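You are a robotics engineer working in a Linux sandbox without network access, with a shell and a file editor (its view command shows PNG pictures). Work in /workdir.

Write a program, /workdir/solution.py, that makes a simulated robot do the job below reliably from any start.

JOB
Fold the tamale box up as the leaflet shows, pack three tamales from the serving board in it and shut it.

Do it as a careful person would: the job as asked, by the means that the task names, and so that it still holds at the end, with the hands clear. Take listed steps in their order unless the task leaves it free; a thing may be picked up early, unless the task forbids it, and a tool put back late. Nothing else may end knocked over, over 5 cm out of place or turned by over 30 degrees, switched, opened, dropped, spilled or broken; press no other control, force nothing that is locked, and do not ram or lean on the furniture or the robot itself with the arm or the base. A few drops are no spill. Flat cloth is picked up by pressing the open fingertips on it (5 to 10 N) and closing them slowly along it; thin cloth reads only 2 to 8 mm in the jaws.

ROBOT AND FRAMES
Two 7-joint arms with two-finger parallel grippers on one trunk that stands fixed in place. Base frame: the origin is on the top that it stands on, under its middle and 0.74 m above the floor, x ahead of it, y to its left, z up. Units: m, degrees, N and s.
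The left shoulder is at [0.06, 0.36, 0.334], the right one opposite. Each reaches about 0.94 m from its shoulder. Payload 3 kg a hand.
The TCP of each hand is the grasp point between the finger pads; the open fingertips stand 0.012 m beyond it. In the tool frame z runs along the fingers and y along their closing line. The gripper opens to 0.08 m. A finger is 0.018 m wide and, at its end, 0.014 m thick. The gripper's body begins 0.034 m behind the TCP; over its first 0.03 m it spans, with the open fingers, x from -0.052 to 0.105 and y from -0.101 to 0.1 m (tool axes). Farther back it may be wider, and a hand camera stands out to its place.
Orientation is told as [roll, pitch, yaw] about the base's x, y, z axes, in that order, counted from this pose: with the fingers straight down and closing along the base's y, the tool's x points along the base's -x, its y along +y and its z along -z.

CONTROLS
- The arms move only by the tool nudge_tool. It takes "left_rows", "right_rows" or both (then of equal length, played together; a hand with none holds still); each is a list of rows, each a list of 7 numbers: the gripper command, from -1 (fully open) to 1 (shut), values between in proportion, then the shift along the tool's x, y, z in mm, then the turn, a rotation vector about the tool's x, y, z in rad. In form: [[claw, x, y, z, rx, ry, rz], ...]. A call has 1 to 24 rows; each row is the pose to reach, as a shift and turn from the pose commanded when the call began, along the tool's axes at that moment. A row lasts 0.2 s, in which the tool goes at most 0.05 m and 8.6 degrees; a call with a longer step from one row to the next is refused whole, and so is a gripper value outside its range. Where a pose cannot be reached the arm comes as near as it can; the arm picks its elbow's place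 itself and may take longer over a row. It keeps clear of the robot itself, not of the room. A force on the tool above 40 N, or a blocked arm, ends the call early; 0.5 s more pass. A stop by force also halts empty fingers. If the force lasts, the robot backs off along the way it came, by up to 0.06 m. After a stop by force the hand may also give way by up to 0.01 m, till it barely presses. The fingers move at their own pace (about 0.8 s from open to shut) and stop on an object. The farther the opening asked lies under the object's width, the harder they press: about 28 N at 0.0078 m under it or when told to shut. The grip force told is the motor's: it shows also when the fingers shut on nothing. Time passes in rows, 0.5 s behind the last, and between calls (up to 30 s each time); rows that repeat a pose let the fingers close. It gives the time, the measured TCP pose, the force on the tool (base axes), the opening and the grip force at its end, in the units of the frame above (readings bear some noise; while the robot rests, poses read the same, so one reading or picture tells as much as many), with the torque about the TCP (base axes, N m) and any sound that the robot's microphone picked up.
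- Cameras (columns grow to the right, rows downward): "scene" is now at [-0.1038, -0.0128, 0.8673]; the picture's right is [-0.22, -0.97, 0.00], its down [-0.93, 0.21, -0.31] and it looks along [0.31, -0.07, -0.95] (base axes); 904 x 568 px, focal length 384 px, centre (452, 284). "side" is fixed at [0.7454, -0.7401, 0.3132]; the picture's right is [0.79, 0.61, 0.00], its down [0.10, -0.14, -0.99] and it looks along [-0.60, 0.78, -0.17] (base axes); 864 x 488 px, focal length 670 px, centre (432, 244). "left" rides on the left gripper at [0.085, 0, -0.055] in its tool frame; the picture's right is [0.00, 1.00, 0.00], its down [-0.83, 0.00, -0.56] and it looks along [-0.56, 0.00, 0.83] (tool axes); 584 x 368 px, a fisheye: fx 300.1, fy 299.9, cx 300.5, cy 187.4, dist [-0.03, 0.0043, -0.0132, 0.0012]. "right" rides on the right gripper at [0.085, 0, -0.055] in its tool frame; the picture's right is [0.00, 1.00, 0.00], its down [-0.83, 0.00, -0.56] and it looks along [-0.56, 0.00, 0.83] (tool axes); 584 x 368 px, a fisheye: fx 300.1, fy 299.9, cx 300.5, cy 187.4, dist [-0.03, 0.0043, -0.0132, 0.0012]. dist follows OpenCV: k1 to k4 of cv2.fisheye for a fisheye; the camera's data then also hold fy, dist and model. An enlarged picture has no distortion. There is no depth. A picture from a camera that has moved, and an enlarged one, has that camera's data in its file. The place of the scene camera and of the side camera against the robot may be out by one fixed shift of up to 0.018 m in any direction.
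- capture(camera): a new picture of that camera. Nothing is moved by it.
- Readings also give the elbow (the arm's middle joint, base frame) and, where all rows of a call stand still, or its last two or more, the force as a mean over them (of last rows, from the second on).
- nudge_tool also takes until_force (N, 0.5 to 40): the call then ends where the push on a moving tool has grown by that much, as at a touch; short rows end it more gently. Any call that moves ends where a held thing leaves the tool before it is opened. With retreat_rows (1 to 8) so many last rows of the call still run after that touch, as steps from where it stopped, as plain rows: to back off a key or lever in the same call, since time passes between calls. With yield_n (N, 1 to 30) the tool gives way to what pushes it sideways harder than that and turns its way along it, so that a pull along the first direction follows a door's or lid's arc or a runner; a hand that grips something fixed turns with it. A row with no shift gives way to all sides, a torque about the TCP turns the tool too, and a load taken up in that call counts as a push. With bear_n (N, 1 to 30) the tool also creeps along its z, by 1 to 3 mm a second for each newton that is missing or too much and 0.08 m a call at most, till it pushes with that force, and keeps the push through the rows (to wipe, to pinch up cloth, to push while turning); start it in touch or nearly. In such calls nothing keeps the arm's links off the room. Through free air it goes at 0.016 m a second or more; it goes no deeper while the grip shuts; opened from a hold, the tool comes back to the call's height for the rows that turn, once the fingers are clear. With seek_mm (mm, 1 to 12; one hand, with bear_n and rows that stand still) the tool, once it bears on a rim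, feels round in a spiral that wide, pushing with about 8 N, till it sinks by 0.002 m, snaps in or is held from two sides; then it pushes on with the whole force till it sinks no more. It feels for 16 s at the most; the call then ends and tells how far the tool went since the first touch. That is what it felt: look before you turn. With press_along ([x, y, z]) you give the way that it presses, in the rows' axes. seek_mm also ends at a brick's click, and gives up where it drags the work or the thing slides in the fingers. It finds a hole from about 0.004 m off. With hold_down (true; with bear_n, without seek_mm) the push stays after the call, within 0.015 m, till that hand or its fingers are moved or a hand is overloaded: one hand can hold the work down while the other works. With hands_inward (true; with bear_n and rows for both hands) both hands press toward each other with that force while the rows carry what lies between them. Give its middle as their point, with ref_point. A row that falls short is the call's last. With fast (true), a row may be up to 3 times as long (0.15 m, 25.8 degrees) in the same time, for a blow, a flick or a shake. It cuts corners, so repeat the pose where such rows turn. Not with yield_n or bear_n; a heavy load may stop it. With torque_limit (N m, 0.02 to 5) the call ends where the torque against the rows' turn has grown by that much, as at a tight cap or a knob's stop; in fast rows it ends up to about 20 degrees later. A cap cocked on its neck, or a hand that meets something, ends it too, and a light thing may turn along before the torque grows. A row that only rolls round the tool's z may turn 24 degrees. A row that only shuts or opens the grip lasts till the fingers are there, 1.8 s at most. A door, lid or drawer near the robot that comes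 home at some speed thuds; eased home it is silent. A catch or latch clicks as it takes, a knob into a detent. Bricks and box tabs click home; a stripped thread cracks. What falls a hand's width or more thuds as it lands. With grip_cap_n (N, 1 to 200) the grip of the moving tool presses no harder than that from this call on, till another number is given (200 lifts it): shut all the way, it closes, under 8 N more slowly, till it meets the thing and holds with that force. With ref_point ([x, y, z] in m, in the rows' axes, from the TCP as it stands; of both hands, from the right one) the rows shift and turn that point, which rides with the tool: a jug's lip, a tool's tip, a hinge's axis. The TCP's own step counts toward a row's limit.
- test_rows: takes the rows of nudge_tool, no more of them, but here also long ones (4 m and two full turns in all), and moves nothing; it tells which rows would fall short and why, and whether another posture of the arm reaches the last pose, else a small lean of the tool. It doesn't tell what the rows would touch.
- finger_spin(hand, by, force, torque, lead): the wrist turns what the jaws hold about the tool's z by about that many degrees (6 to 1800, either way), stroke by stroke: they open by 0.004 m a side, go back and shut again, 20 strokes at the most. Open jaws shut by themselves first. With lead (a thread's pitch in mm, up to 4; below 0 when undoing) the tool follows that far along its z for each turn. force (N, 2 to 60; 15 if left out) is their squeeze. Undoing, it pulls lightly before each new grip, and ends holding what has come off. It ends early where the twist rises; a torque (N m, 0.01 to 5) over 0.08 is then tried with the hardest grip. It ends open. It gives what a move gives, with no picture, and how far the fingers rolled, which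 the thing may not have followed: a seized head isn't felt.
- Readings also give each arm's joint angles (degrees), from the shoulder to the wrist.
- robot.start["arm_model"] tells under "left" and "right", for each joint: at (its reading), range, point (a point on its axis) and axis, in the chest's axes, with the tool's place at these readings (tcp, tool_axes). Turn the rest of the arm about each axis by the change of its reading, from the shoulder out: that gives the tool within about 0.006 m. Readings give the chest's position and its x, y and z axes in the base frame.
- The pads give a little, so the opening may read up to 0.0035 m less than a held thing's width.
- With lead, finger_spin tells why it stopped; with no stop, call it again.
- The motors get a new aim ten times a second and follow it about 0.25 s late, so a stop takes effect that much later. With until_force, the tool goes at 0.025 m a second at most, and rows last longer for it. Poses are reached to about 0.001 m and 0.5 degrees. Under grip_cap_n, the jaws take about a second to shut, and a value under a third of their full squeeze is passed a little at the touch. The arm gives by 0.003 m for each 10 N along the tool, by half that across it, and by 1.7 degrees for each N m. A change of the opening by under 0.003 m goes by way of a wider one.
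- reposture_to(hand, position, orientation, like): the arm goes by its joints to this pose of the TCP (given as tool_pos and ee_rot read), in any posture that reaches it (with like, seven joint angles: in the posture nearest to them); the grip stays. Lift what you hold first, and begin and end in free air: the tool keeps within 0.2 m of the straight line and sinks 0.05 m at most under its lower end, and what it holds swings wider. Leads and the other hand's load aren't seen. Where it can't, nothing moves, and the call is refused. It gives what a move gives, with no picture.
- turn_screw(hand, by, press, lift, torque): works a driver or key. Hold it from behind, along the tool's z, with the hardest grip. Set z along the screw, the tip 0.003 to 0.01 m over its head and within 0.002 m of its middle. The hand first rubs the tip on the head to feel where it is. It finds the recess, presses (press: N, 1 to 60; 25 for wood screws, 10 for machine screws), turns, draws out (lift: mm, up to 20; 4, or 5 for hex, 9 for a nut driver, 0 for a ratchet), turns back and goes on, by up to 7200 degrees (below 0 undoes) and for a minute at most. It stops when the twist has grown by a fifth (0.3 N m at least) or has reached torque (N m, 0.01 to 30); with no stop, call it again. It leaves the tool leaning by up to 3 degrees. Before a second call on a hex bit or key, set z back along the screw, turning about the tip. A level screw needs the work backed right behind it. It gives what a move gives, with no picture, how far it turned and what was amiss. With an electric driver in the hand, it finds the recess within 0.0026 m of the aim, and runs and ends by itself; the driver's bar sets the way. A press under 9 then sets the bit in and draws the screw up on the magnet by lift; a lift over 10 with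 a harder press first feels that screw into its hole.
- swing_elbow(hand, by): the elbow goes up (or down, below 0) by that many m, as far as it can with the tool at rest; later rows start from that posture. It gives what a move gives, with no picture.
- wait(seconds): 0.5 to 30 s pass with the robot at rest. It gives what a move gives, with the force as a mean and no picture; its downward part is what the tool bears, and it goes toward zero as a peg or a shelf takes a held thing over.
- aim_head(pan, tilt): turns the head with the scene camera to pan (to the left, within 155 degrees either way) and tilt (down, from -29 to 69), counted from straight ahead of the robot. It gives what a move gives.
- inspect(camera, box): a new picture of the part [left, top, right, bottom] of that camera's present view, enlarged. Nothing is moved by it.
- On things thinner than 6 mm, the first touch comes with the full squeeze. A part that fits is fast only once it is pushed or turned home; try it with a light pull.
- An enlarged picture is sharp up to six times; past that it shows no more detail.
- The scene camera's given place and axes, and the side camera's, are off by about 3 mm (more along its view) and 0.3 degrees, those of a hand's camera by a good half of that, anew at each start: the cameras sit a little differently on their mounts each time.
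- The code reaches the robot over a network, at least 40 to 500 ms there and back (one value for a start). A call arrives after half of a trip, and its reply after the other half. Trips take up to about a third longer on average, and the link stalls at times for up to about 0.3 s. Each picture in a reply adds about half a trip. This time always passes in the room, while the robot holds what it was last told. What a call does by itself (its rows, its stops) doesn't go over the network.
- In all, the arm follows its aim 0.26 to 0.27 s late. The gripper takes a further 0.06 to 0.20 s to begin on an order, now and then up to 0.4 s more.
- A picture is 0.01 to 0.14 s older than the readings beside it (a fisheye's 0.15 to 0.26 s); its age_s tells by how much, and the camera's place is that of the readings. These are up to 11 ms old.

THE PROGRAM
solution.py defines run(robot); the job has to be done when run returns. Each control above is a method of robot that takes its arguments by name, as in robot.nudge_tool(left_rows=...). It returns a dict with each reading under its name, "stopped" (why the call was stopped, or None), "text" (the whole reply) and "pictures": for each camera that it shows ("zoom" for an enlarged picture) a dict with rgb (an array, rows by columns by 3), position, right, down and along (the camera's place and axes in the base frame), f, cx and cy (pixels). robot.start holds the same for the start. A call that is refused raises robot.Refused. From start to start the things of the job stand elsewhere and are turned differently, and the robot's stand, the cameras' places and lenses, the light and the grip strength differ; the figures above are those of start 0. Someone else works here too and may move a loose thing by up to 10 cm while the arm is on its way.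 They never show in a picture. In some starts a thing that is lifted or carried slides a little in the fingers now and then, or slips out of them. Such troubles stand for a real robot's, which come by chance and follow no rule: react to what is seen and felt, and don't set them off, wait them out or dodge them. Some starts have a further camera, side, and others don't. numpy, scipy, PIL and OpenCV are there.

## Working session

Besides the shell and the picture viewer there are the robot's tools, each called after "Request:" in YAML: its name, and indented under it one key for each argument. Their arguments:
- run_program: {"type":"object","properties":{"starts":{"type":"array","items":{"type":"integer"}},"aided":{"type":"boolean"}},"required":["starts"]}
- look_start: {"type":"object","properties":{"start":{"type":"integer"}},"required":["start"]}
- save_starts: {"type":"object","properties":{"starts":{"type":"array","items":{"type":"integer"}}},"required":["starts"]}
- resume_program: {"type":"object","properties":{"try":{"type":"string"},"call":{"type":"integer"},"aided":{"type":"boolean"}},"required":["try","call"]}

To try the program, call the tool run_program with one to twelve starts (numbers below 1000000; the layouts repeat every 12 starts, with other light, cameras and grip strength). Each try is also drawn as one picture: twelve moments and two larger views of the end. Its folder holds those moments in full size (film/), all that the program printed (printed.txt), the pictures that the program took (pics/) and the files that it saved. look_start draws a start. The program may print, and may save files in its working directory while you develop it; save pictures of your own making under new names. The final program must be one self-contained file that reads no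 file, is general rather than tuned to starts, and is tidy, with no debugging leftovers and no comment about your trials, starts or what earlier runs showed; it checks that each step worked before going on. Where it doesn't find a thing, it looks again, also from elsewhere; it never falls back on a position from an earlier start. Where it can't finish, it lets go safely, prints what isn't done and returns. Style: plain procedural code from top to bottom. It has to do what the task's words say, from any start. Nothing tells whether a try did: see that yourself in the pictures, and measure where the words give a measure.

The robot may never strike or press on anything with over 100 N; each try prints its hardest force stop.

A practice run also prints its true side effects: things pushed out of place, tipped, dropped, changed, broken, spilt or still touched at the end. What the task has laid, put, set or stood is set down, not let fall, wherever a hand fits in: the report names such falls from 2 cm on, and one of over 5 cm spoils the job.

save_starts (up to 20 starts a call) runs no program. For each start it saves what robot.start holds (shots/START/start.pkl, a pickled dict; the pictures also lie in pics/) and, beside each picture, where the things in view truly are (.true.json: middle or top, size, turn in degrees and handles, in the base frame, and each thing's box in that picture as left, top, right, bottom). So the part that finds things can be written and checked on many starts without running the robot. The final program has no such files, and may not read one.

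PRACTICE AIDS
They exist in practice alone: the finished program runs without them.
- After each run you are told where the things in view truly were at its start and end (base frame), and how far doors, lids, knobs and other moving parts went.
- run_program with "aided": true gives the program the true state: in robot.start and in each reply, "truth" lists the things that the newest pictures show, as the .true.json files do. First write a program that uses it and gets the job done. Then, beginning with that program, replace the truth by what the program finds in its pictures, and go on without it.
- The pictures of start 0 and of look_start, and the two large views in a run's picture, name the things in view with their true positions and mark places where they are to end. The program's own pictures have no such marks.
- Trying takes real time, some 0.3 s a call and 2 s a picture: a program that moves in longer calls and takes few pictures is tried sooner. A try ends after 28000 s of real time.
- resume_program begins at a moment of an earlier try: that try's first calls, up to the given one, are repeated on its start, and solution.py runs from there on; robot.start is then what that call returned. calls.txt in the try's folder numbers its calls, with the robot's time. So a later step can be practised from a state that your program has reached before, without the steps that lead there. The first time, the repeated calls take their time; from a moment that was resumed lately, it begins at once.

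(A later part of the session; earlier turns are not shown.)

View /tmp/m0.png

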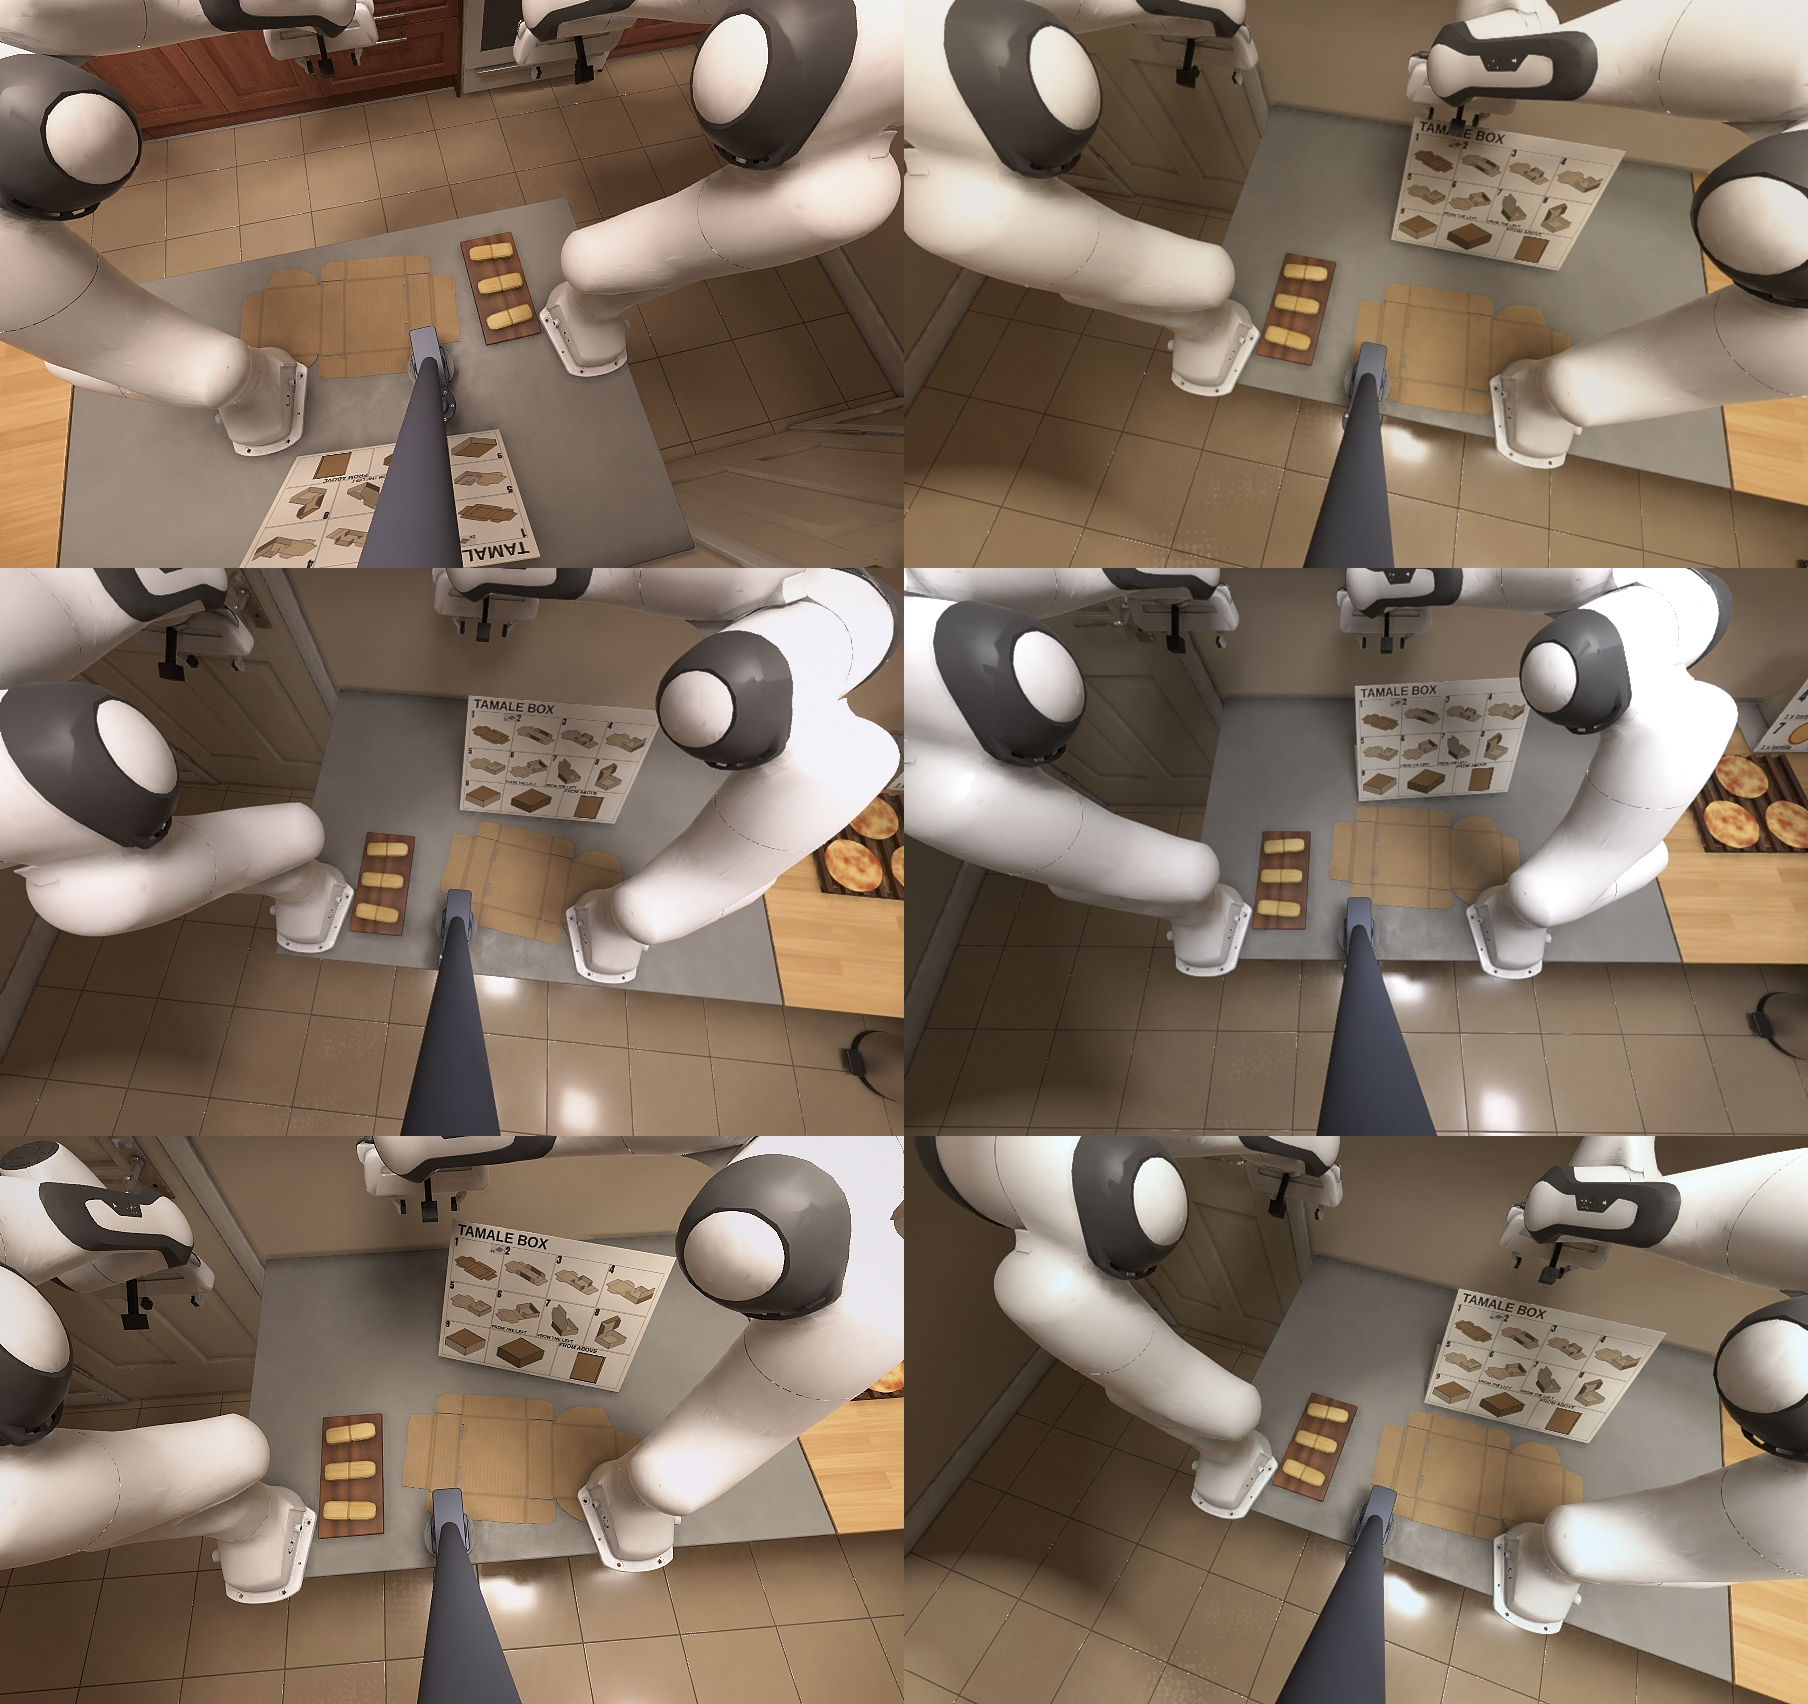

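View /tmp/m1.png

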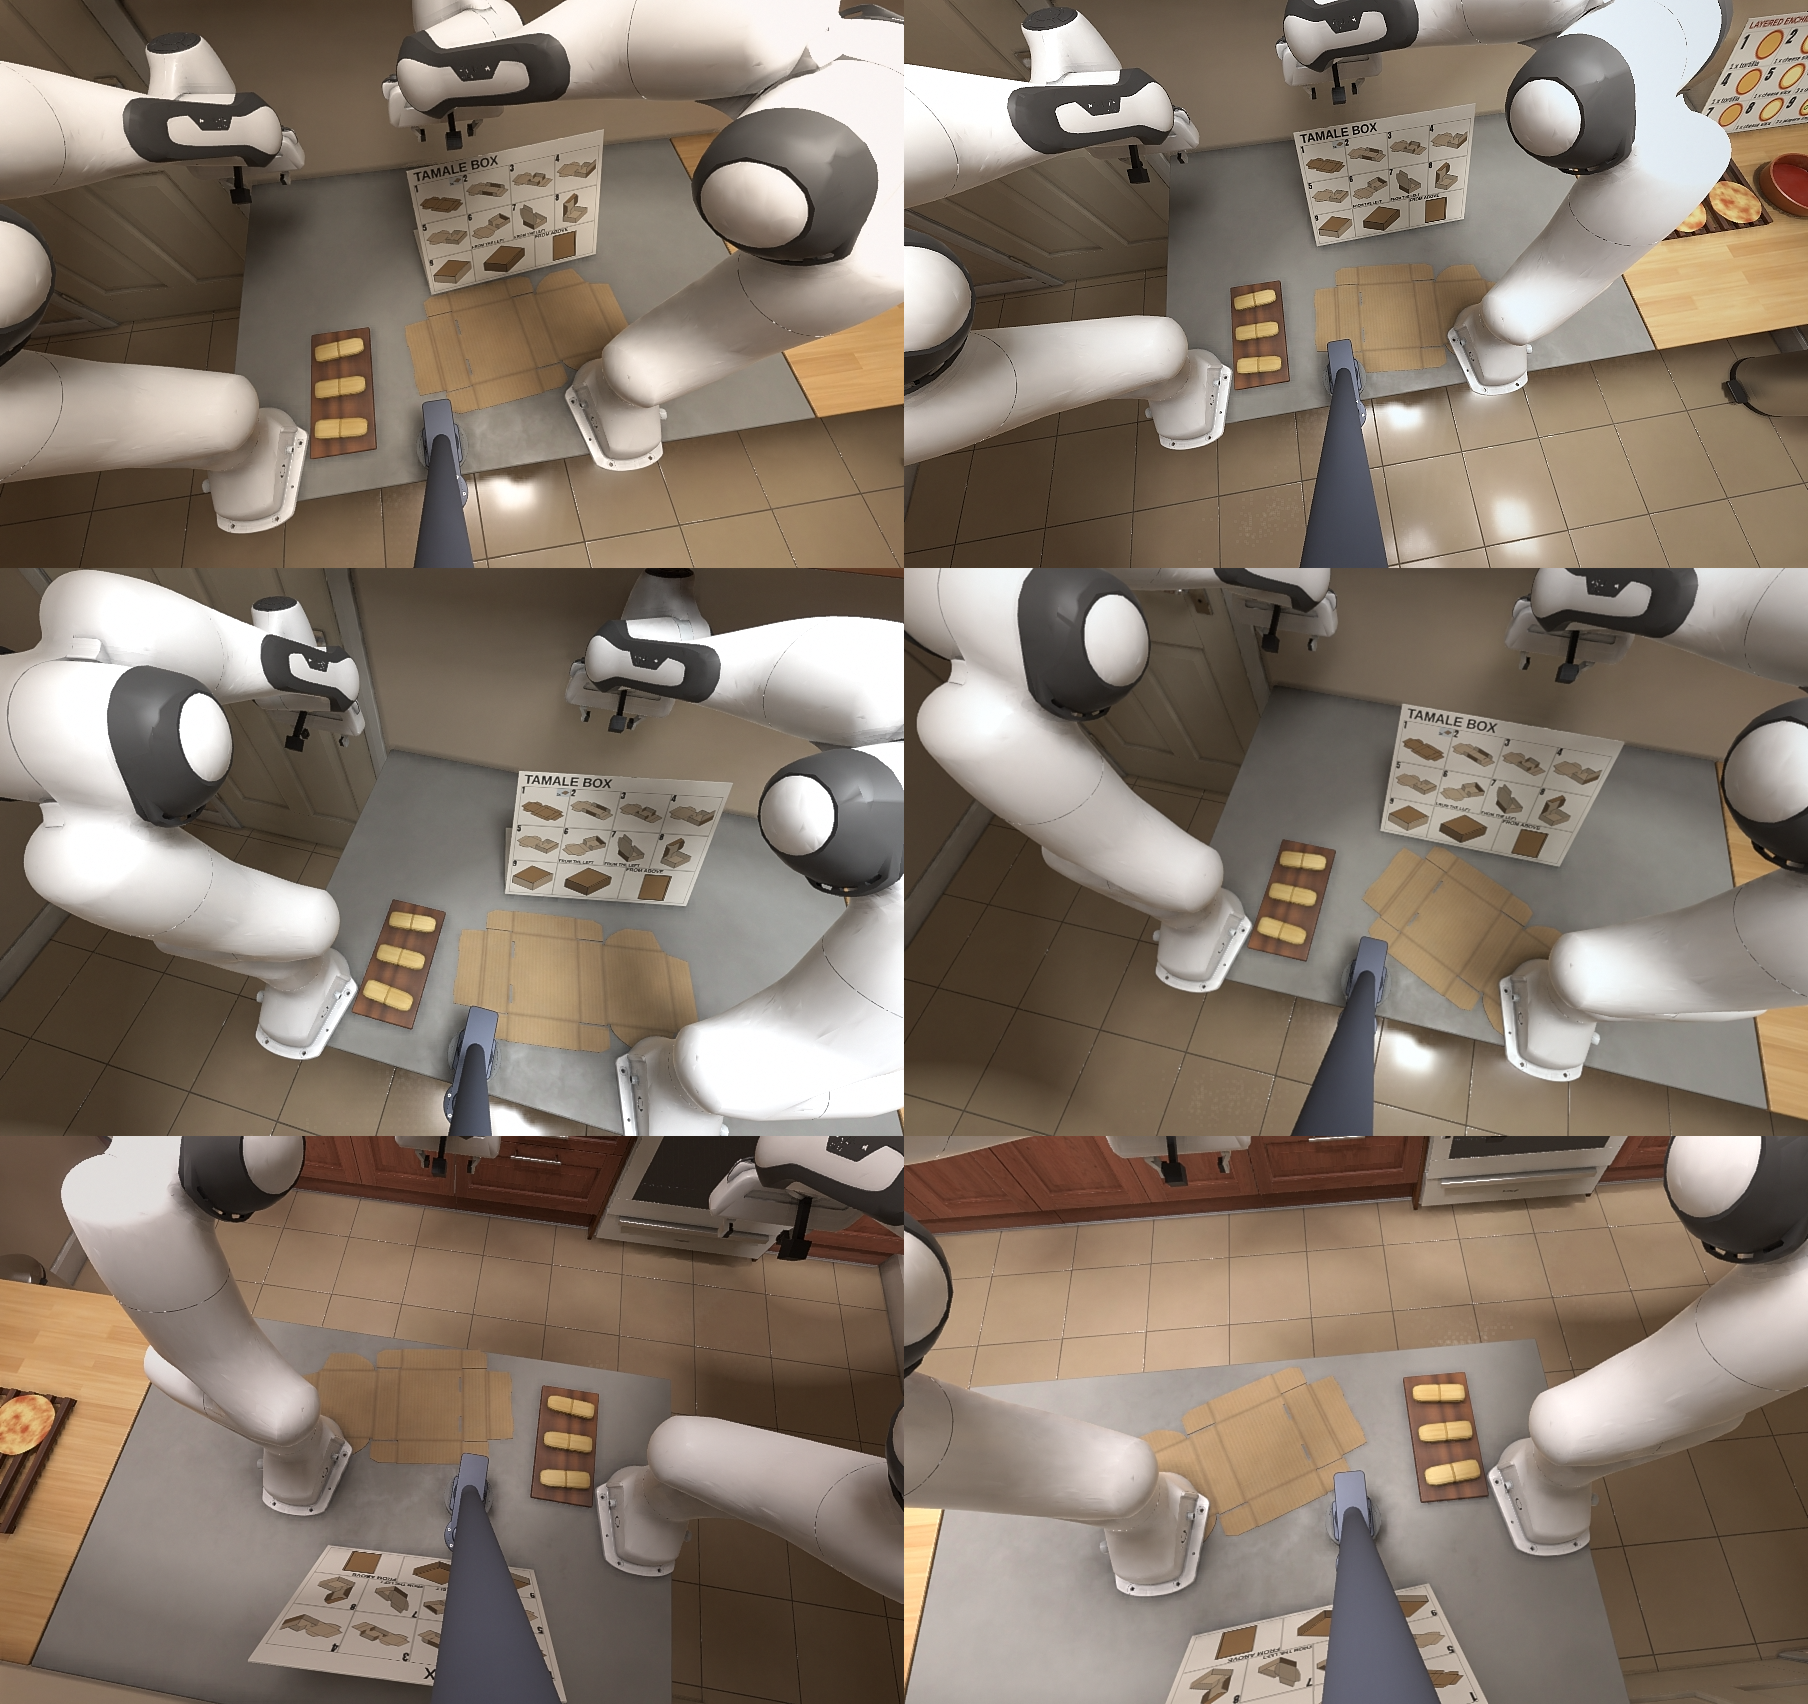

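```bash
cd /workdir; cat > solution.py <<'E'
import numpy as np, pickle
def run(robot):
    print(robot.start['truth'])
    for b in ([500,195,740,345],[510,205,630,280],[610,205,730,280],[500,265,620,345],[590,265,710,345],[445,335,705,490],[445,335,575,420],[575,335,705,420],[445,405,575,490]):
        r=robot.inspect(camera='scene',box=b)
        print(r['text'], r['pictures']['zoom']['rgb'].shape)
    print(r.get('truth'))
E
```

```text
(no output)
```

Request:
run_program:
  starts: [8]
  aided: true

```text
start 8: the program ran to its end; ended at 2 s after 9 calls; force stops 0; side effects: none; picture: runs/002_start8/film.png
truly, at the start (base frame, m): tamale box middle [0.192, -0.109, 0.002], turned -172.0 degrees; tamale middle [0.228, 0.195, 0.022], turned -175.0 degrees; tamale box inside top [0.192, -0.111, 0.003], turned -172.0 degrees; tamale middle [0.146, 0.195, 0.022], turned -180.0 degrees; tamale middle [0.064, 0.195, 0.022], turned 175.0 degrees; box leaflet middle [0.49, -0.182, 0.133], turned -80.0 degrees; door lever middle [0.772, 0.612, 0.281], turned to -0.0 degrees (shut 0.0, open 40.0)
truly, at the end (base frame, m): tamale box middle [0.192, -0.109, 0.002], turned -172.0 degrees; tamale middle [0.228, 0.195, 0.022], turned -175.0 degrees; tamale box inside top [0.192, -0.111, 0.003], turned -172.0 degrees; tamale middle [0.146, 0.195, 0.022], turned -180.0 degrees; tamale middle [0.064, 0.195, 0.022], turned 175.0 degrees; box leaflet middle [0.49, -0.182, 0.133], turned -80.0 degrees; door lever middle [0.772, 0.612, 0.281], turned to -0.0 degrees (shut 0.0, open 40.0)
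truly, parts that move: door lever turns from 0 (shut) to 40 (open) degrees: -0 at the start, -0 to -0 on the way, -0 at the end
'size': [0.173, 0.148, 0.003], 'yaw': -172.0, 'tilt': 0, 'foot_top_z': [0.0, 0.003]}, {'name': 'tamale', 'centre': [0.228, 0.195, 0.022], 'size': [0.036, 0.104, 0.02], 'yaw': -175.0, 'tilt': 0, 'foot_top_z': [0.012, 0.032]}, {'name': 'tamale box inside', 'top': [0.192, -0.111, 0.003], 'size': [0.146, 0.111], 'yaw': -172.0}, {'name': 'tamale', 'centre': [0.146, 0.195, 0.022], 'size': [0.036, 0.104, 0.02], 'yaw': -180.0, 'tilt': 0, 'foot_top_z': [0.012, 0.032]}, {'name': 'tamale', 'centre': [0.064, 0.195, 0.022], 'size': [0.036, 0.104, 0.02], 'yaw': 175.0, 'tilt': 0, 'foot_top_z': [0.012, 0.032]}, {'name': 'box leaflet', 'centre': [0.49, -0.182, 0.133], 'size': [0.42, 0.193, 0.265], 'yaw': -80.0, 'tilt': 0, 'foot_top_z': [0.0, 0.265]}, {'name': 'door lever', 'centre': [0.772, 0.612, 0.281], 'handles': [[0.694, 0.642, 0.282]], 'moves': 'turns', 'axis': [-1.0, 0.0, 0.0], 'pivot': [0.752, 0.572, 0.28], 'now': -0.0, 'shut_open': [0.0, 40.0]}]
3.77 times; it has an f, cx and cy of its own (568, 904, 3)
7.53 times; it has an f, cx and cy of its own (568, 904, 3)
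7.53 times; it has an f, cx and cy of its own (568, 904, 3)
7.10 times; it has an f, cx and cy of its own (568, 904, 3)
7.10 times; it has an f, cx and cy of its own (568, 904, 3)
3.48 times; it has an f, cx and cy of its own (568, 904, 3)
6.68 times; it has an f, cx and cy of its own (568, 904, 3)
6.68 times; it has an f, cx and cy of its own (568, 904, 3)
6.68 times; it has an f, cx and cy of its own (568, 904, 3)
[{'name': 'tamale box', 'centre': [0.192, -0.109, 0.002], 'size': [0.173, 0.148, 0.003], 'yaw': -172.0, 'tilt': 0, 'foot_top_z': [0.0, 0.003]}, {'name': 'tamale', 'centre': [0.228, 0.195, 0.022], 'size': [0.036, 0.104, 0.02], 'yaw': -175.0, 'tilt': 0, 'foot_top_z': [0.012, 0.032]}, {'name': 'tamale box inside', 'top': [0.192, -0.111, 0.003], 'size': [0.146, 0.111], 'yaw': -172.0}, {'name': 'tamale', 'centre': [0.146, 0.195, 0.022], 'size': [0.036, 0.104, 0.02], 'yaw': -180.0, 'tilt': 0, 'foot_top_z': [0.012, 0.032]}, {'name': 'tamale', 'centre': [0.064, 0.195, 0.022], 'size': [0.036, 0.104, 0.02], 'yaw': 175.0, 'tilt': 0, 'foot_top_z': [0.012, 0.032]}, {'name': 'box leaflet', 'centre': [0.49, -0.182, 0.133], 'size': [0.42, 0.193, 0.265], 'yaw': -80.0, 'tilt': 0, 'foot_top_z': [0.0, 0.265]}, {'name': 'door lever', 'centre': [0.772, 0.612, 0.281], 'handles': [[0.694, 0.642, 0.282]], 'moves': 'turns', 'axis': [-1.0, 0.0, 0.0], 'pivot': [0.752, 0.572, 0.28], 'now': -0.0, 'shut_open': [0.0, 40.0]}]
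```

```bash
cd /workdir; ls -R runs/002_start8; cat runs/002_start8/calls.txt; cat runs/002_start8/pics/001*.json
```

```text
runs/002_start8:
calls.txt
film
film.png
pics
printed.txt
solution.py

runs/002_start8/film:
00_0s.png
01_0s.png
02_0s.png
03_0s.png
04_0s.png
05_0s.png
06_2s.png
07_2s.png
08_2s.png
09_2s.png
10_2s.png
11_2s.png

runs/002_start8/pics:
000_left.json
000_left.png
000_right.json
000_right.png
000_scene.json
000_scene.png
000_side.json
000_side.png
001_zoom.json
001_zoom.png
002_zoom.json
002_zoom.png
003_zoom.json
003_zoom.png
004_zoom.json
004_zoom.png
005_zoom.json
005_zoom.png
006_zoom.json
006_zoom.png
007_zoom.json
007_zoom.png
008_zoom.json
008_zoom.png
009_zoom.json
009_zoom.png
1 0.2 s inspect
2 0.5 s inspect
3 0.7 s inspect
4 1.0 s inspect
5 1.3 s inspect
6 1.5 s inspect
7 1.8 s inspect
8 2.0 s inspect
9 2.3 s inspect
{"position": [-0.0855, 0.0193, 0.8822], "right": [0.2511, -0.968, 0.0], "down": [-0.8306, -0.2155, -0.5134], "along": [0.497, 0.1289, -0.8581], "f": 1541.3, "cx": -180.8, "cy": 336.7, "age_s": 0.079}
```

View /workdir/runs/002_start8/pics/001_zoom.png

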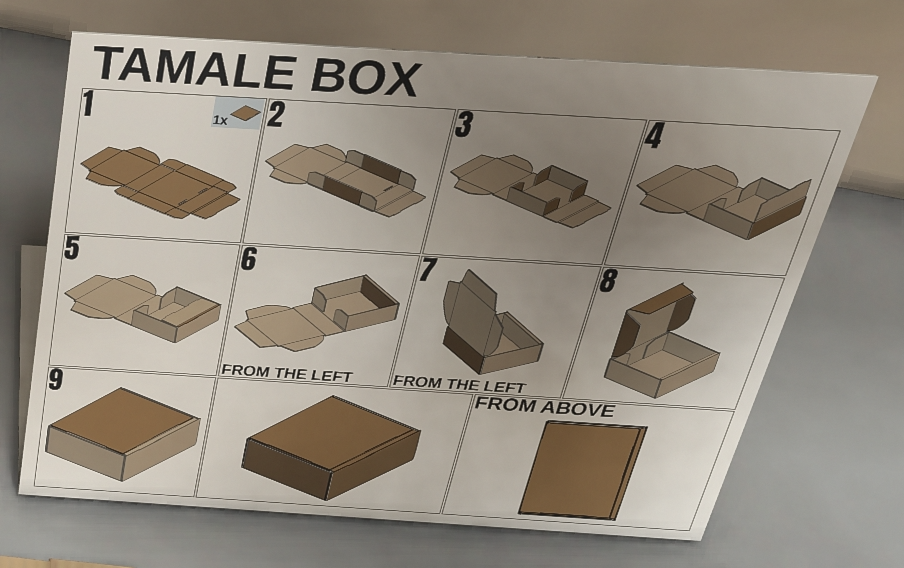

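View /workdir/runs/002_start8/pics/006_zoom.png

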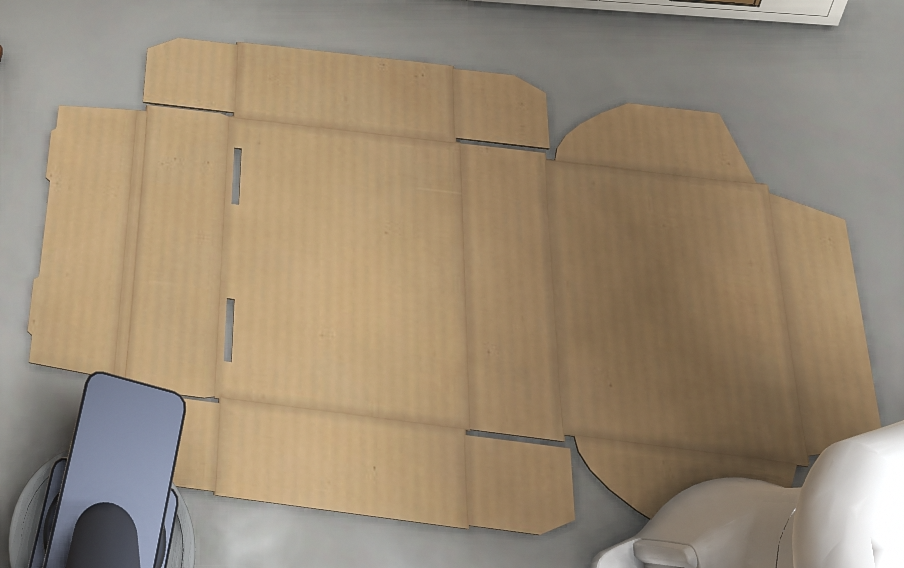

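```bash
cd /workdir; python3 -c "
from PIL import Image
W=Image.new('RGB',(904*2,568*2))
for i in range(4):
    im=Image.open(f'runs/002_start8/pics/00{i+2}_zoom.png'); W.paste(im,((i%2)*904,(i//2)*568))
W.save(f'/tmp/m.png')
"
```

```text
(no output)
```

View /tmp/m.png

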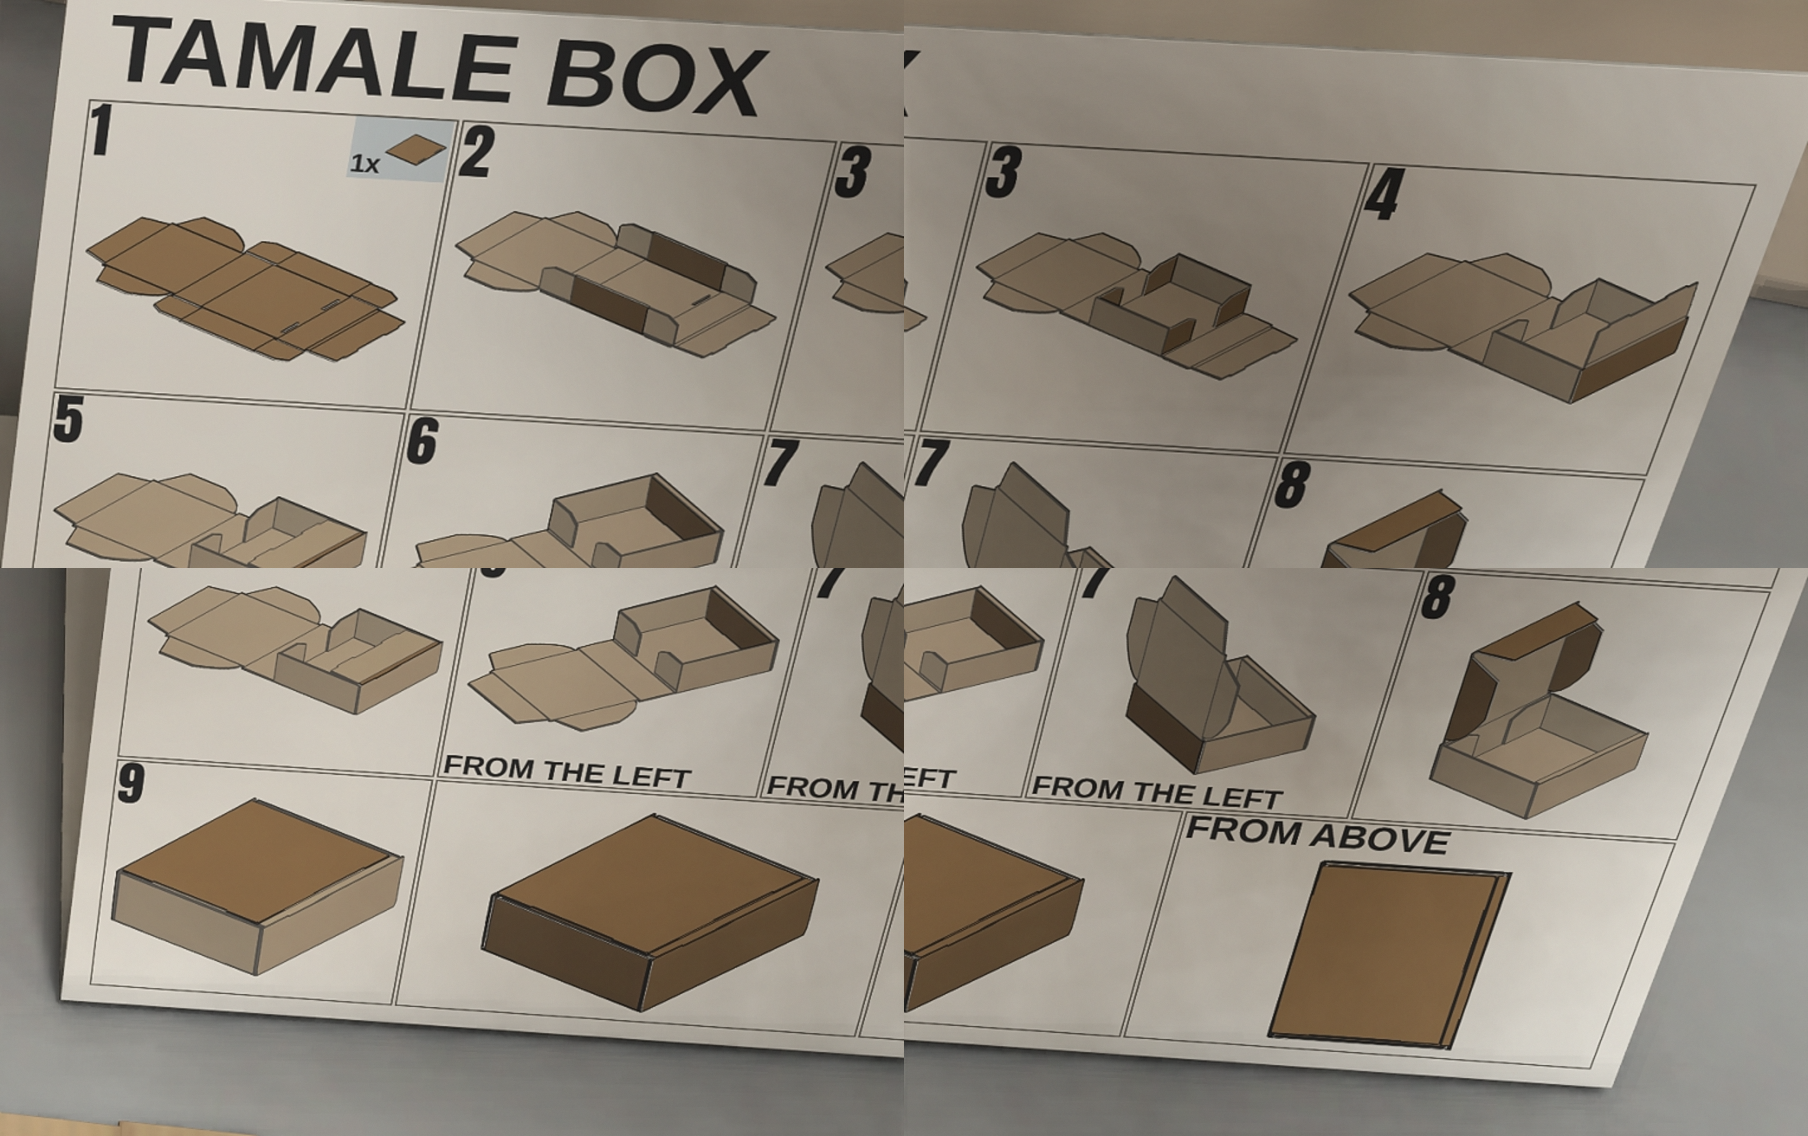

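```bash
mkdir -p /workdir/dev; cd /workdir; cat > dev/util.py <<'E'
import numpy as np, json, cv2
from PIL import Image
def load(p):
    c=json.load(open(p[:-4]+'.json')); c['rgb']=np.array(Image.open(p).convert('RGB')); return c
def project(c,P):
    P=np.asarray(P,float)
    d=P-np.array(c['position']); x=d@np.array(c['right']); y=d@np.array(c['down']); z=d@np.array(c['along'])
    if c.get('model')=='fisheye':
        r=np.hypot(x,y)+1e-12; th=np.arctan2(r,z); k=c['dist']
        td=th*(1+k[0]*th**2+k[1]*th**4+k[2]*th**6+k[3]*th**8)
        return np.stack([c['f']*td*x/r+c['cx'],c['fy']*td*y/r+c['cy']],-1)
    return np.stack([c['f']*x/z+c['cx'],c['f']*y/z+c['cy']],-1)
def rect(c,cx,cy,yaw,xr,yr,res,z=0.003):
    xs=np.arange(xr[0],xr[1],res); ys=np.arange(yr[1],yr[0],-res)
    X,Y=np.meshgrid(xs,ys); a=np.radians(yaw)
    P=np.stack([cx+X*np.cos(a)-Y*np.sin(a),cy+X*np.sin(a)+Y*np.cos(a),X*0+z],-1)
    uv=project(c,P).astype(np.float32)
    return cv2.remap(c['rgb'],uv[...,0],uv[...,1],cv2.INTER_CUBIC)
E
cat > dev/r1.py <<'E'
from util import *
c=load('../runs/002_start8/pics/006_zoom.png')
res=0.0004
im=rect(c,0.192,-0.109,-172,(-0.16,0.16),(-0.21,0.33),res)
im=np.ascontiguousarray(np.rot90(im,-1))  # y to right, x down
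for y in range(-200,330,20):
    u=int((y/1000+0.21)/res); cv2.line(im,(u,0),(u,10),(255,0,0),1); cv2.putText(im,str(y),(u-12,22),0,0.35,(255,255,0),1)
for x in range(-140,160,20):
    v=int((x/1000+0.16)/res); cv2.line(im,(0,v),(10,v),(255,0,0),1); cv2.putText(im,str(x),(12,v+4),0,0.35,(255,255,0),1)
Image.fromarray(im).save('/tmp/m.png')
E
cd dev; python3 r1.py
```

```text
(no output)
```

View /tmp/m.png

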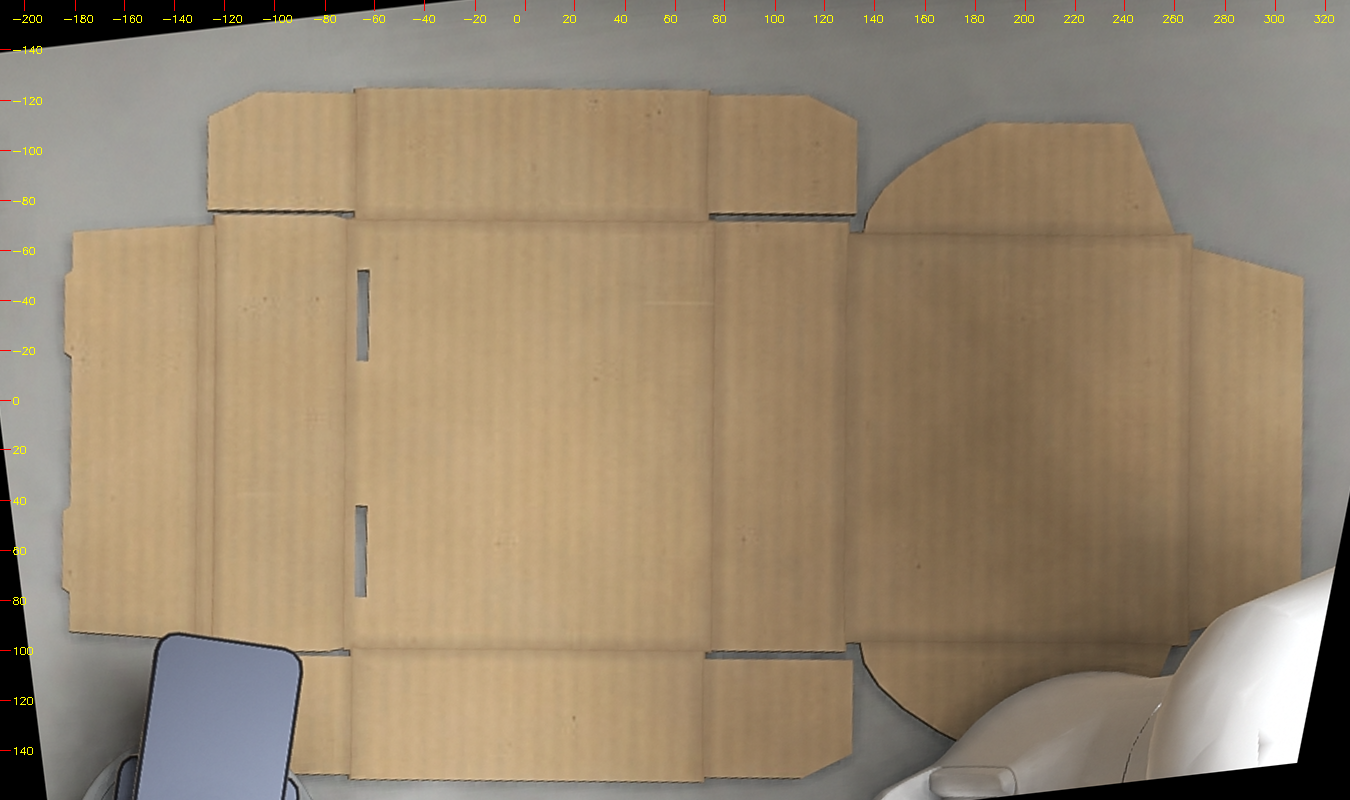

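```bash
cd /workdir; python3 -c "
import importlib
for m in ['mujoco','matplotlib','numba','torch','sklearn','skimage','trimesh','pybullet']:
    try: importlib.import_module(m); print(m,'yes')
    except Exception as e: print(m,'no')
import cv2,scipy,numpy; print(cv2.__version__,scipy.__version__,numpy.__version__)
"; which gcc g++ cc
cat > dev/lib0.py <<'E'
import numpy as np, cv2, time
from scipy.spatial.transform import Rotation as Rot
DOWN = np.diag([-1.0, 1.0, -1.0])
HANDS = ('left', 'right')
class S: pass
def rot(axis, deg):
    return Rot.from_rotvec(np.asarray(axis, float) * np.radians(deg)).as_matrix()
def measured(hand):
    r = S.last
    return np.array(r[hand + '_tool_pos']), Rot.from_euler('xyz', r[hand + '_ee_rot'], degrees=True).as_matrix() @ DOWN
def begin(robot):
    S.robot = robot; S.last = robot.start
    S.cmd = {h: measured(h) for h in HANDS}
    S.grip = {h: 1 - 2 * min(S.last[h + '_opening'], 0.08) / 0.08 for h in HANDS}
def claw(w): return float(np.clip(1 - w / 0.04, -1, 1))
def orient(yaw, pitch=0, roll=0):
    return rot([0, 0, 1], yaw) @ rot([0, 1, 0], pitch) @ rot([1, 0, 0], roll) @ DOWN
def lerp(a, b, t):
    return (a[0] + (b[0] - a[0]) * t, a[1] @ Rot.from_rotvec(Rot.from_matrix(a[1].T @ b[1]).as_rotvec() * t).as_matrix())
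def row(base, pose, g):
    return [float(g)] + list(1000 * base[1].T @ (pose[0] - base[0])) + list(Rot.from_matrix(base[1].T @ pose[1]).as_rotvec())
def show(tag, hands=HANDS):
    r = S.last
    for h in hands:
        p, R = measured(h)
        print(f"{tag:10s} t={r['t']:.1f} {h[0]} p={np.round(p*1000,1)} err={np.round((p-S.cmd[h][0])*1000,1)} {np.degrees(Rot.from_matrix(R.T@S.cmd[h][1]).magnitude()):.1f} F={r[h+'_wrist_force']} o={r[h+'_opening']} q={[int(x) for x in r[h+'_joint angles']]}", r['stopped'] or '')
def move(paths, step=0.04, turn=8.0, settle=0, tag='', **kw):
    hands = list(paths); n = len(paths[hands[0]])
    seq = {h: [] for h in hands}; cur = {h: S.cmd[h] for h in hands}; g = dict(S.grip)
    for i in range(n):
        k = 1
        for h in hands:
            w = paths[h][i]
            k = max(k, np.linalg.norm(w[0] - cur[h][0]) / step, np.degrees(Rot.from_matrix(cur[h][1].T @ w[1]).magnitude()) / turn)
        k = int(np.ceil(k - 1e-6))
        for h in hands:
            w = paths[h][i]
            if len(w) > 2: g[h] = w[2]
            seq[h] += [(lerp(cur[h], w, (j + 1) / k), g[h]) for j in range(k)]
            cur[h] = w[:2]
    for h in hands: seq[h] += [seq[h][-1]] * settle
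    N = len(seq[hands[0]])
    for a in range(0, N, 24):
        args = {h + '_rows': [row(S.cmd[h], p, gg) for p, gg in seq[h][a:a + 24]] for h in hands}
        S.last = S.robot.nudge_tool(**args, **kw)
        for h in hands: S.cmd[h], S.grip[h] = seq[h][a:a + 24][-1]
        if S.last['stopped']: break
    show(tag, hands)
    if S.last['stopped'] or 'bear_n' in kw:
        for h in hands: S.cmd[h] = measured(h)
    return S.last
def test(hand, poses):
    return S.robot.test_rows(**{hand + '_rows': [row(S.cmd[hand], p, S.grip[hand]) for p in poses]})
E
cat > dev/e1.py <<'E'
def run(robot):
    begin(robot); show('start')
    t=time.time()
    print(test('left',[(np.array([0.3,0.1,0.25]),orient(-60)),(np.array([0.3,0.0,0.1]),orient(-90))])['text'])
    print(test('right',[(np.array([0.3,-0.2,0.3]),orient(60)),(np.array([0.2,-0.2,0.1]),orient(90)),(np.array([0.2,-0.2,0.015]),orient(90)),(np.array([0.2,-0.25,0.015]),orient(90))]))
    r=move({'left':[(np.array([0.35,0.15,0.3]),orient(-45),1),(np.array([0.22,0.03,0.1]),orient(-90))]},tag='go')
    print(time.time()-t); print(r['text']); print(r.keys(), list(r['pictures']))
    r=move({'right':[(np.array([0.35,-0.25,0.35]),orient(45)),(np.array([0.25,-0.2,0.25]),orient(90)),(np.array([0.22,-0.2,0.1]),orient(90))]},tag='go')
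    print(time.time()-t)
    r=move({'left':[(np.array([0.22,0.03,0.025]),orient(-90))]},tag='go')
    r=move({'left':[(np.array([0.22,0.03,0.005]),orient(-90))]},tag='touch',until_force=3,step=0.002)
    print(time.time()-t); print(r['text'])
    r=move({'left':[S.cmd['left']]*3},tag='bear',bear_n=10,hold_down=True)
    print(time.time()-t); print(r['text'])
    for c in ('left','right','scene','side'): r=robot.capture(camera=c); r['pictures'][c]['rgb']
    print(time.time()-t); print(r['truth'])
E
cat dev/lib0.py dev/e1.py > solution.py
```

```text
mujoco yes
matplotlib no
numba no
torch no
sklearn no
skimage no
trimesh no
pybullet no
4.12.0 1.16.1 2.3.5which: no gcc in (/usr/local/sbin:/usr/local/bin:/usr/sbin:/usr/bin:/sbin:/bin)
which: no g++ in (/usr/local/sbin:/usr/local/bin:/usr/sbin:/usr/bin:/sbin:/bin)
which: no cc in (/usr/local/sbin:/usr/local/bin:/usr/sbin:/usr/bin:/sbin:/bin)
```

Request:
run_program:
  starts: [8]
  aided: true

```text
start 8: the program ran to its end; ended at 15 s after 11 calls; force stops 0; side effects: tamale box front is still touched; tamale box roll is still touched; tamale box inner is still touched; picture: runs/003_start8/film.png
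truly, at the start (base frame, m): tamale box middle [0.192, -0.109, 0.002], turned -172.0 degrees; tamale middle [0.228, 0.195, 0.022], turned -175.0 degrees; tamale box inside top [0.192, -0.111, 0.003], turned -172.0 degrees; tamale middle [0.146, 0.195, 0.022], turned -180.0 degrees; tamale middle [0.064, 0.195, 0.022], turned 175.0 degrees; box leaflet middle [0.49, -0.182, 0.133], turned -80.0 degrees; door lever middle [0.772, 0.612, 0.281], turned to -0.0 degrees (shut 0.0, open 40.0)
truly, at the end (base frame, m): tamale box middle [0.192, -0.109, 0.002], turned -172.0 degrees; tamale middle [0.228, 0.195, 0.022], turned -175.0 degrees; tamale box inside top [0.192, -0.111, 0.003], turned -172.0 degrees; tamale middle [0.146, 0.195, 0.022], turned -180.0 degrees; tamale middle [0.064, 0.195, 0.022], turned 175.0 degrees; tamale box wall top middle [0.175, 0.02, 0.002], turned to 0.0 degrees (shut 90.0, open 0.0); tamale box inner wall middle [0.171, 0.05, 0.002], turned to 0.0 degrees (shut 90.0, open 0.0); tamale box front wall middle [0.179, -0.009, 0.002], turned to -0.0 degrees (shut 90.0, open 0.0); tamale box left front ear middle [0.291, 0.005, 0.002], turned to 0.0 degrees (shut 90.0, open 0.0); tamale box left side middle [0.304, -0.094, 0.002], turned to 0.0 degrees (shut 90.0, open 0.0); tamale box right front ear middle [0.067, -0.025, 0.002], turned to -0.0 degrees (shut 90.0, open 0.0); serving board middle [0.146, 0.195, 0.006], turned -90.0 degrees; tamale box back wall middle [0.206, -0.209, 0.002], turned to 0.0 degrees (shut 90.0, open 0.0); tamale box right side middle [0.08, -0.124, 0.002], turned to -0.0 degrees (shut 90.0, open 0.0); tamale box left back ear middle [0.318, -0.193, 0.002], turned to 0.0 degrees (shut 90.0, open 0.0);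 tamale box lid middle [0.219, -0.304, 0.002], turned to 0.0 degrees (shut 90.0, open 0.0)
truly, parts that move: door lever turns from 0 (shut) to 40 (open) degrees: -0 at the start, -0 to -0 on the way, -0 at the end; tamale box wall top turns from 90 (shut) to 0 (open) degrees: -0 at the start, -0 to -0 on the way, 0 at the end; tamale box inner wall turns from 90 (shut) to 0 (open) degrees: -0 at the start, -0 to -0 on the way, 0 at the end; tamale box front wall turns from 90 (shut) to 0 (open) degrees: -0 at the start, -0 to -0 on the way, -0 at the end; tamale box left front ear turns from 90 (shut) to 0 (open) degrees: -0 at the start, -0 to -0 on the way, 0 at the end; tamale box left side turns from 90 (shut) to 0 (open) degrees: -0 at the start, -0 to -0 on the way, 0 at the end; tamale box right front ear turns from 90 (shut) to 0 (open) degrees: -0 at the start, -0 to -0 on the way, -0 at the end; tamale box right side turns from 90 (shut) to 0 (open) degrees: -0 at the start, -0 to -0 on the way, -0 at the end
ox inside', 'top': [0.192, -0.111, 0.003], 'size': [0.146, 0.111], 'yaw': -172.0}, {'name': 'tamale', 'centre': [0.146, 0.195, 0.022], 'size': [0.036, 0.104, 0.02], 'yaw': -180.0, 'tilt': 0, 'foot_top_z': [0.012, 0.032]}, {'name': 'tamale', 'centre': [0.064, 0.195, 0.022], 'size': [0.036, 0.104, 0.02], 'yaw': 175.0, 'tilt': 0, 'foot_top_z': [0.012, 0.032]}, {'name': 'tamale box wall top', 'centre': [0.175, 0.02, 0.002], 'moves': 'turns', 'axis': [0.99, 0.13, 0.0], 'pivot': [0.175, 0.017, 0.002], 'now': 0.0, 'shut_open': [90.0, 0.0]}, {'name': 'tamale box inner wall', 'centre': [0.171, 0.05, 0.002], 'handles': [[0.168, 0.068, 0.002]], 'moves': 'turns', 'axis': [0.99, 0.13, 0.0], 'pivot': [0.174, 0.024, 0.002], 'now': 0.0, 'shut_open': [90.0, 0.0]}, {'name':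 'tamale box front wall', 'centre': [0.179, -0.009, 0.002], 'moves': 'turns', 'axis': [0.99, 0.13, 0.0], 'pivot': [0.182, -0.036, 0.002], 'now': -0.0, 'shut_open': [90.0, 0.0]}, {'name': 'tamale box left front ear', 'centre': [0.291, 0.005, 0.002], 'handles': [[0.277, 0.026, 0.002]], 'moves': 'turns', 'axis': [0.99, 0.13, 0.0], 'pivot': [0.295, -0.024, 0.002], 'now': 0.0, 'shut_open': [90.0, 0.0]}, {'name': 'tamale box left side', 'centre': [0.304, -0.094, 0.002], 'moves': 'turns', 'axis': [0.13, -0.99, 0.0], 'pivot': [0.278, -0.097, 0.002], 'now': 0.0, 'shut_open': [90.0, 0.0]}, {'name': 'tamale box right front ear', 'centre': [0.067, -0.025, 0.002], 'handles': [[0.068, -0.002, 0.002]], 'moves': 'turns', 'axis': [0.99, 0.13, 0.0], 'pivot': [0.07, -0.054, 0.002], 'now': -0.0, 'shut_open': [90.0, 0.0]}, {'name': 'serving board', 'centre': [0.146, 0.195, 0.006], 'size': [0.13, 0.26, 0.012], 'yaw': -90.0, 'tilt': 0, 'foot_top_z': [0.0, 0.012]}, {'name': 'tamale box back wall', 'centre': [0.206, -0.209, 0.002], 'moves': 'turns', 'axis': [-0.99, -0.13, 0.0], 'pivot': [0.202, -0.182, 0.002], 'now': 0.0, 'shut_open': [90.0, 0.0]}, {'name': 'tamale box right side', 'centre': [0.08, -0.124, 0.002], 'moves': 'turns', 'axis': [-0.13, 0.99, 0.0], 'pivot': [0.107, -0.121, 0.002], 'now': -0.0, 'shut_open': [90.0, 0.0]}, {'name': 'tamale box left back ear', 'centre': [0.318, -0.193, 0.002], 'handles': [[0.31, -0.217, 0.002]], 'moves': 'turns', 'axis': [-0.99, -0.13, 0.0], 'pivot': [0.314, -0.164, 0.002], 'now': 0.0, 'shut_open': [90.0, 0.0]}, {'name': 'tamale box lid', 'centre': [0.219, -0.304, 0.002], 'moves': 'turns', 'axis': [-0.99, -0.13, 0.0], 'pivot': [0.209, -0.235, 0.002], 'now': 0.0, 'shut_open': [90.0, 0.0]}]
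```

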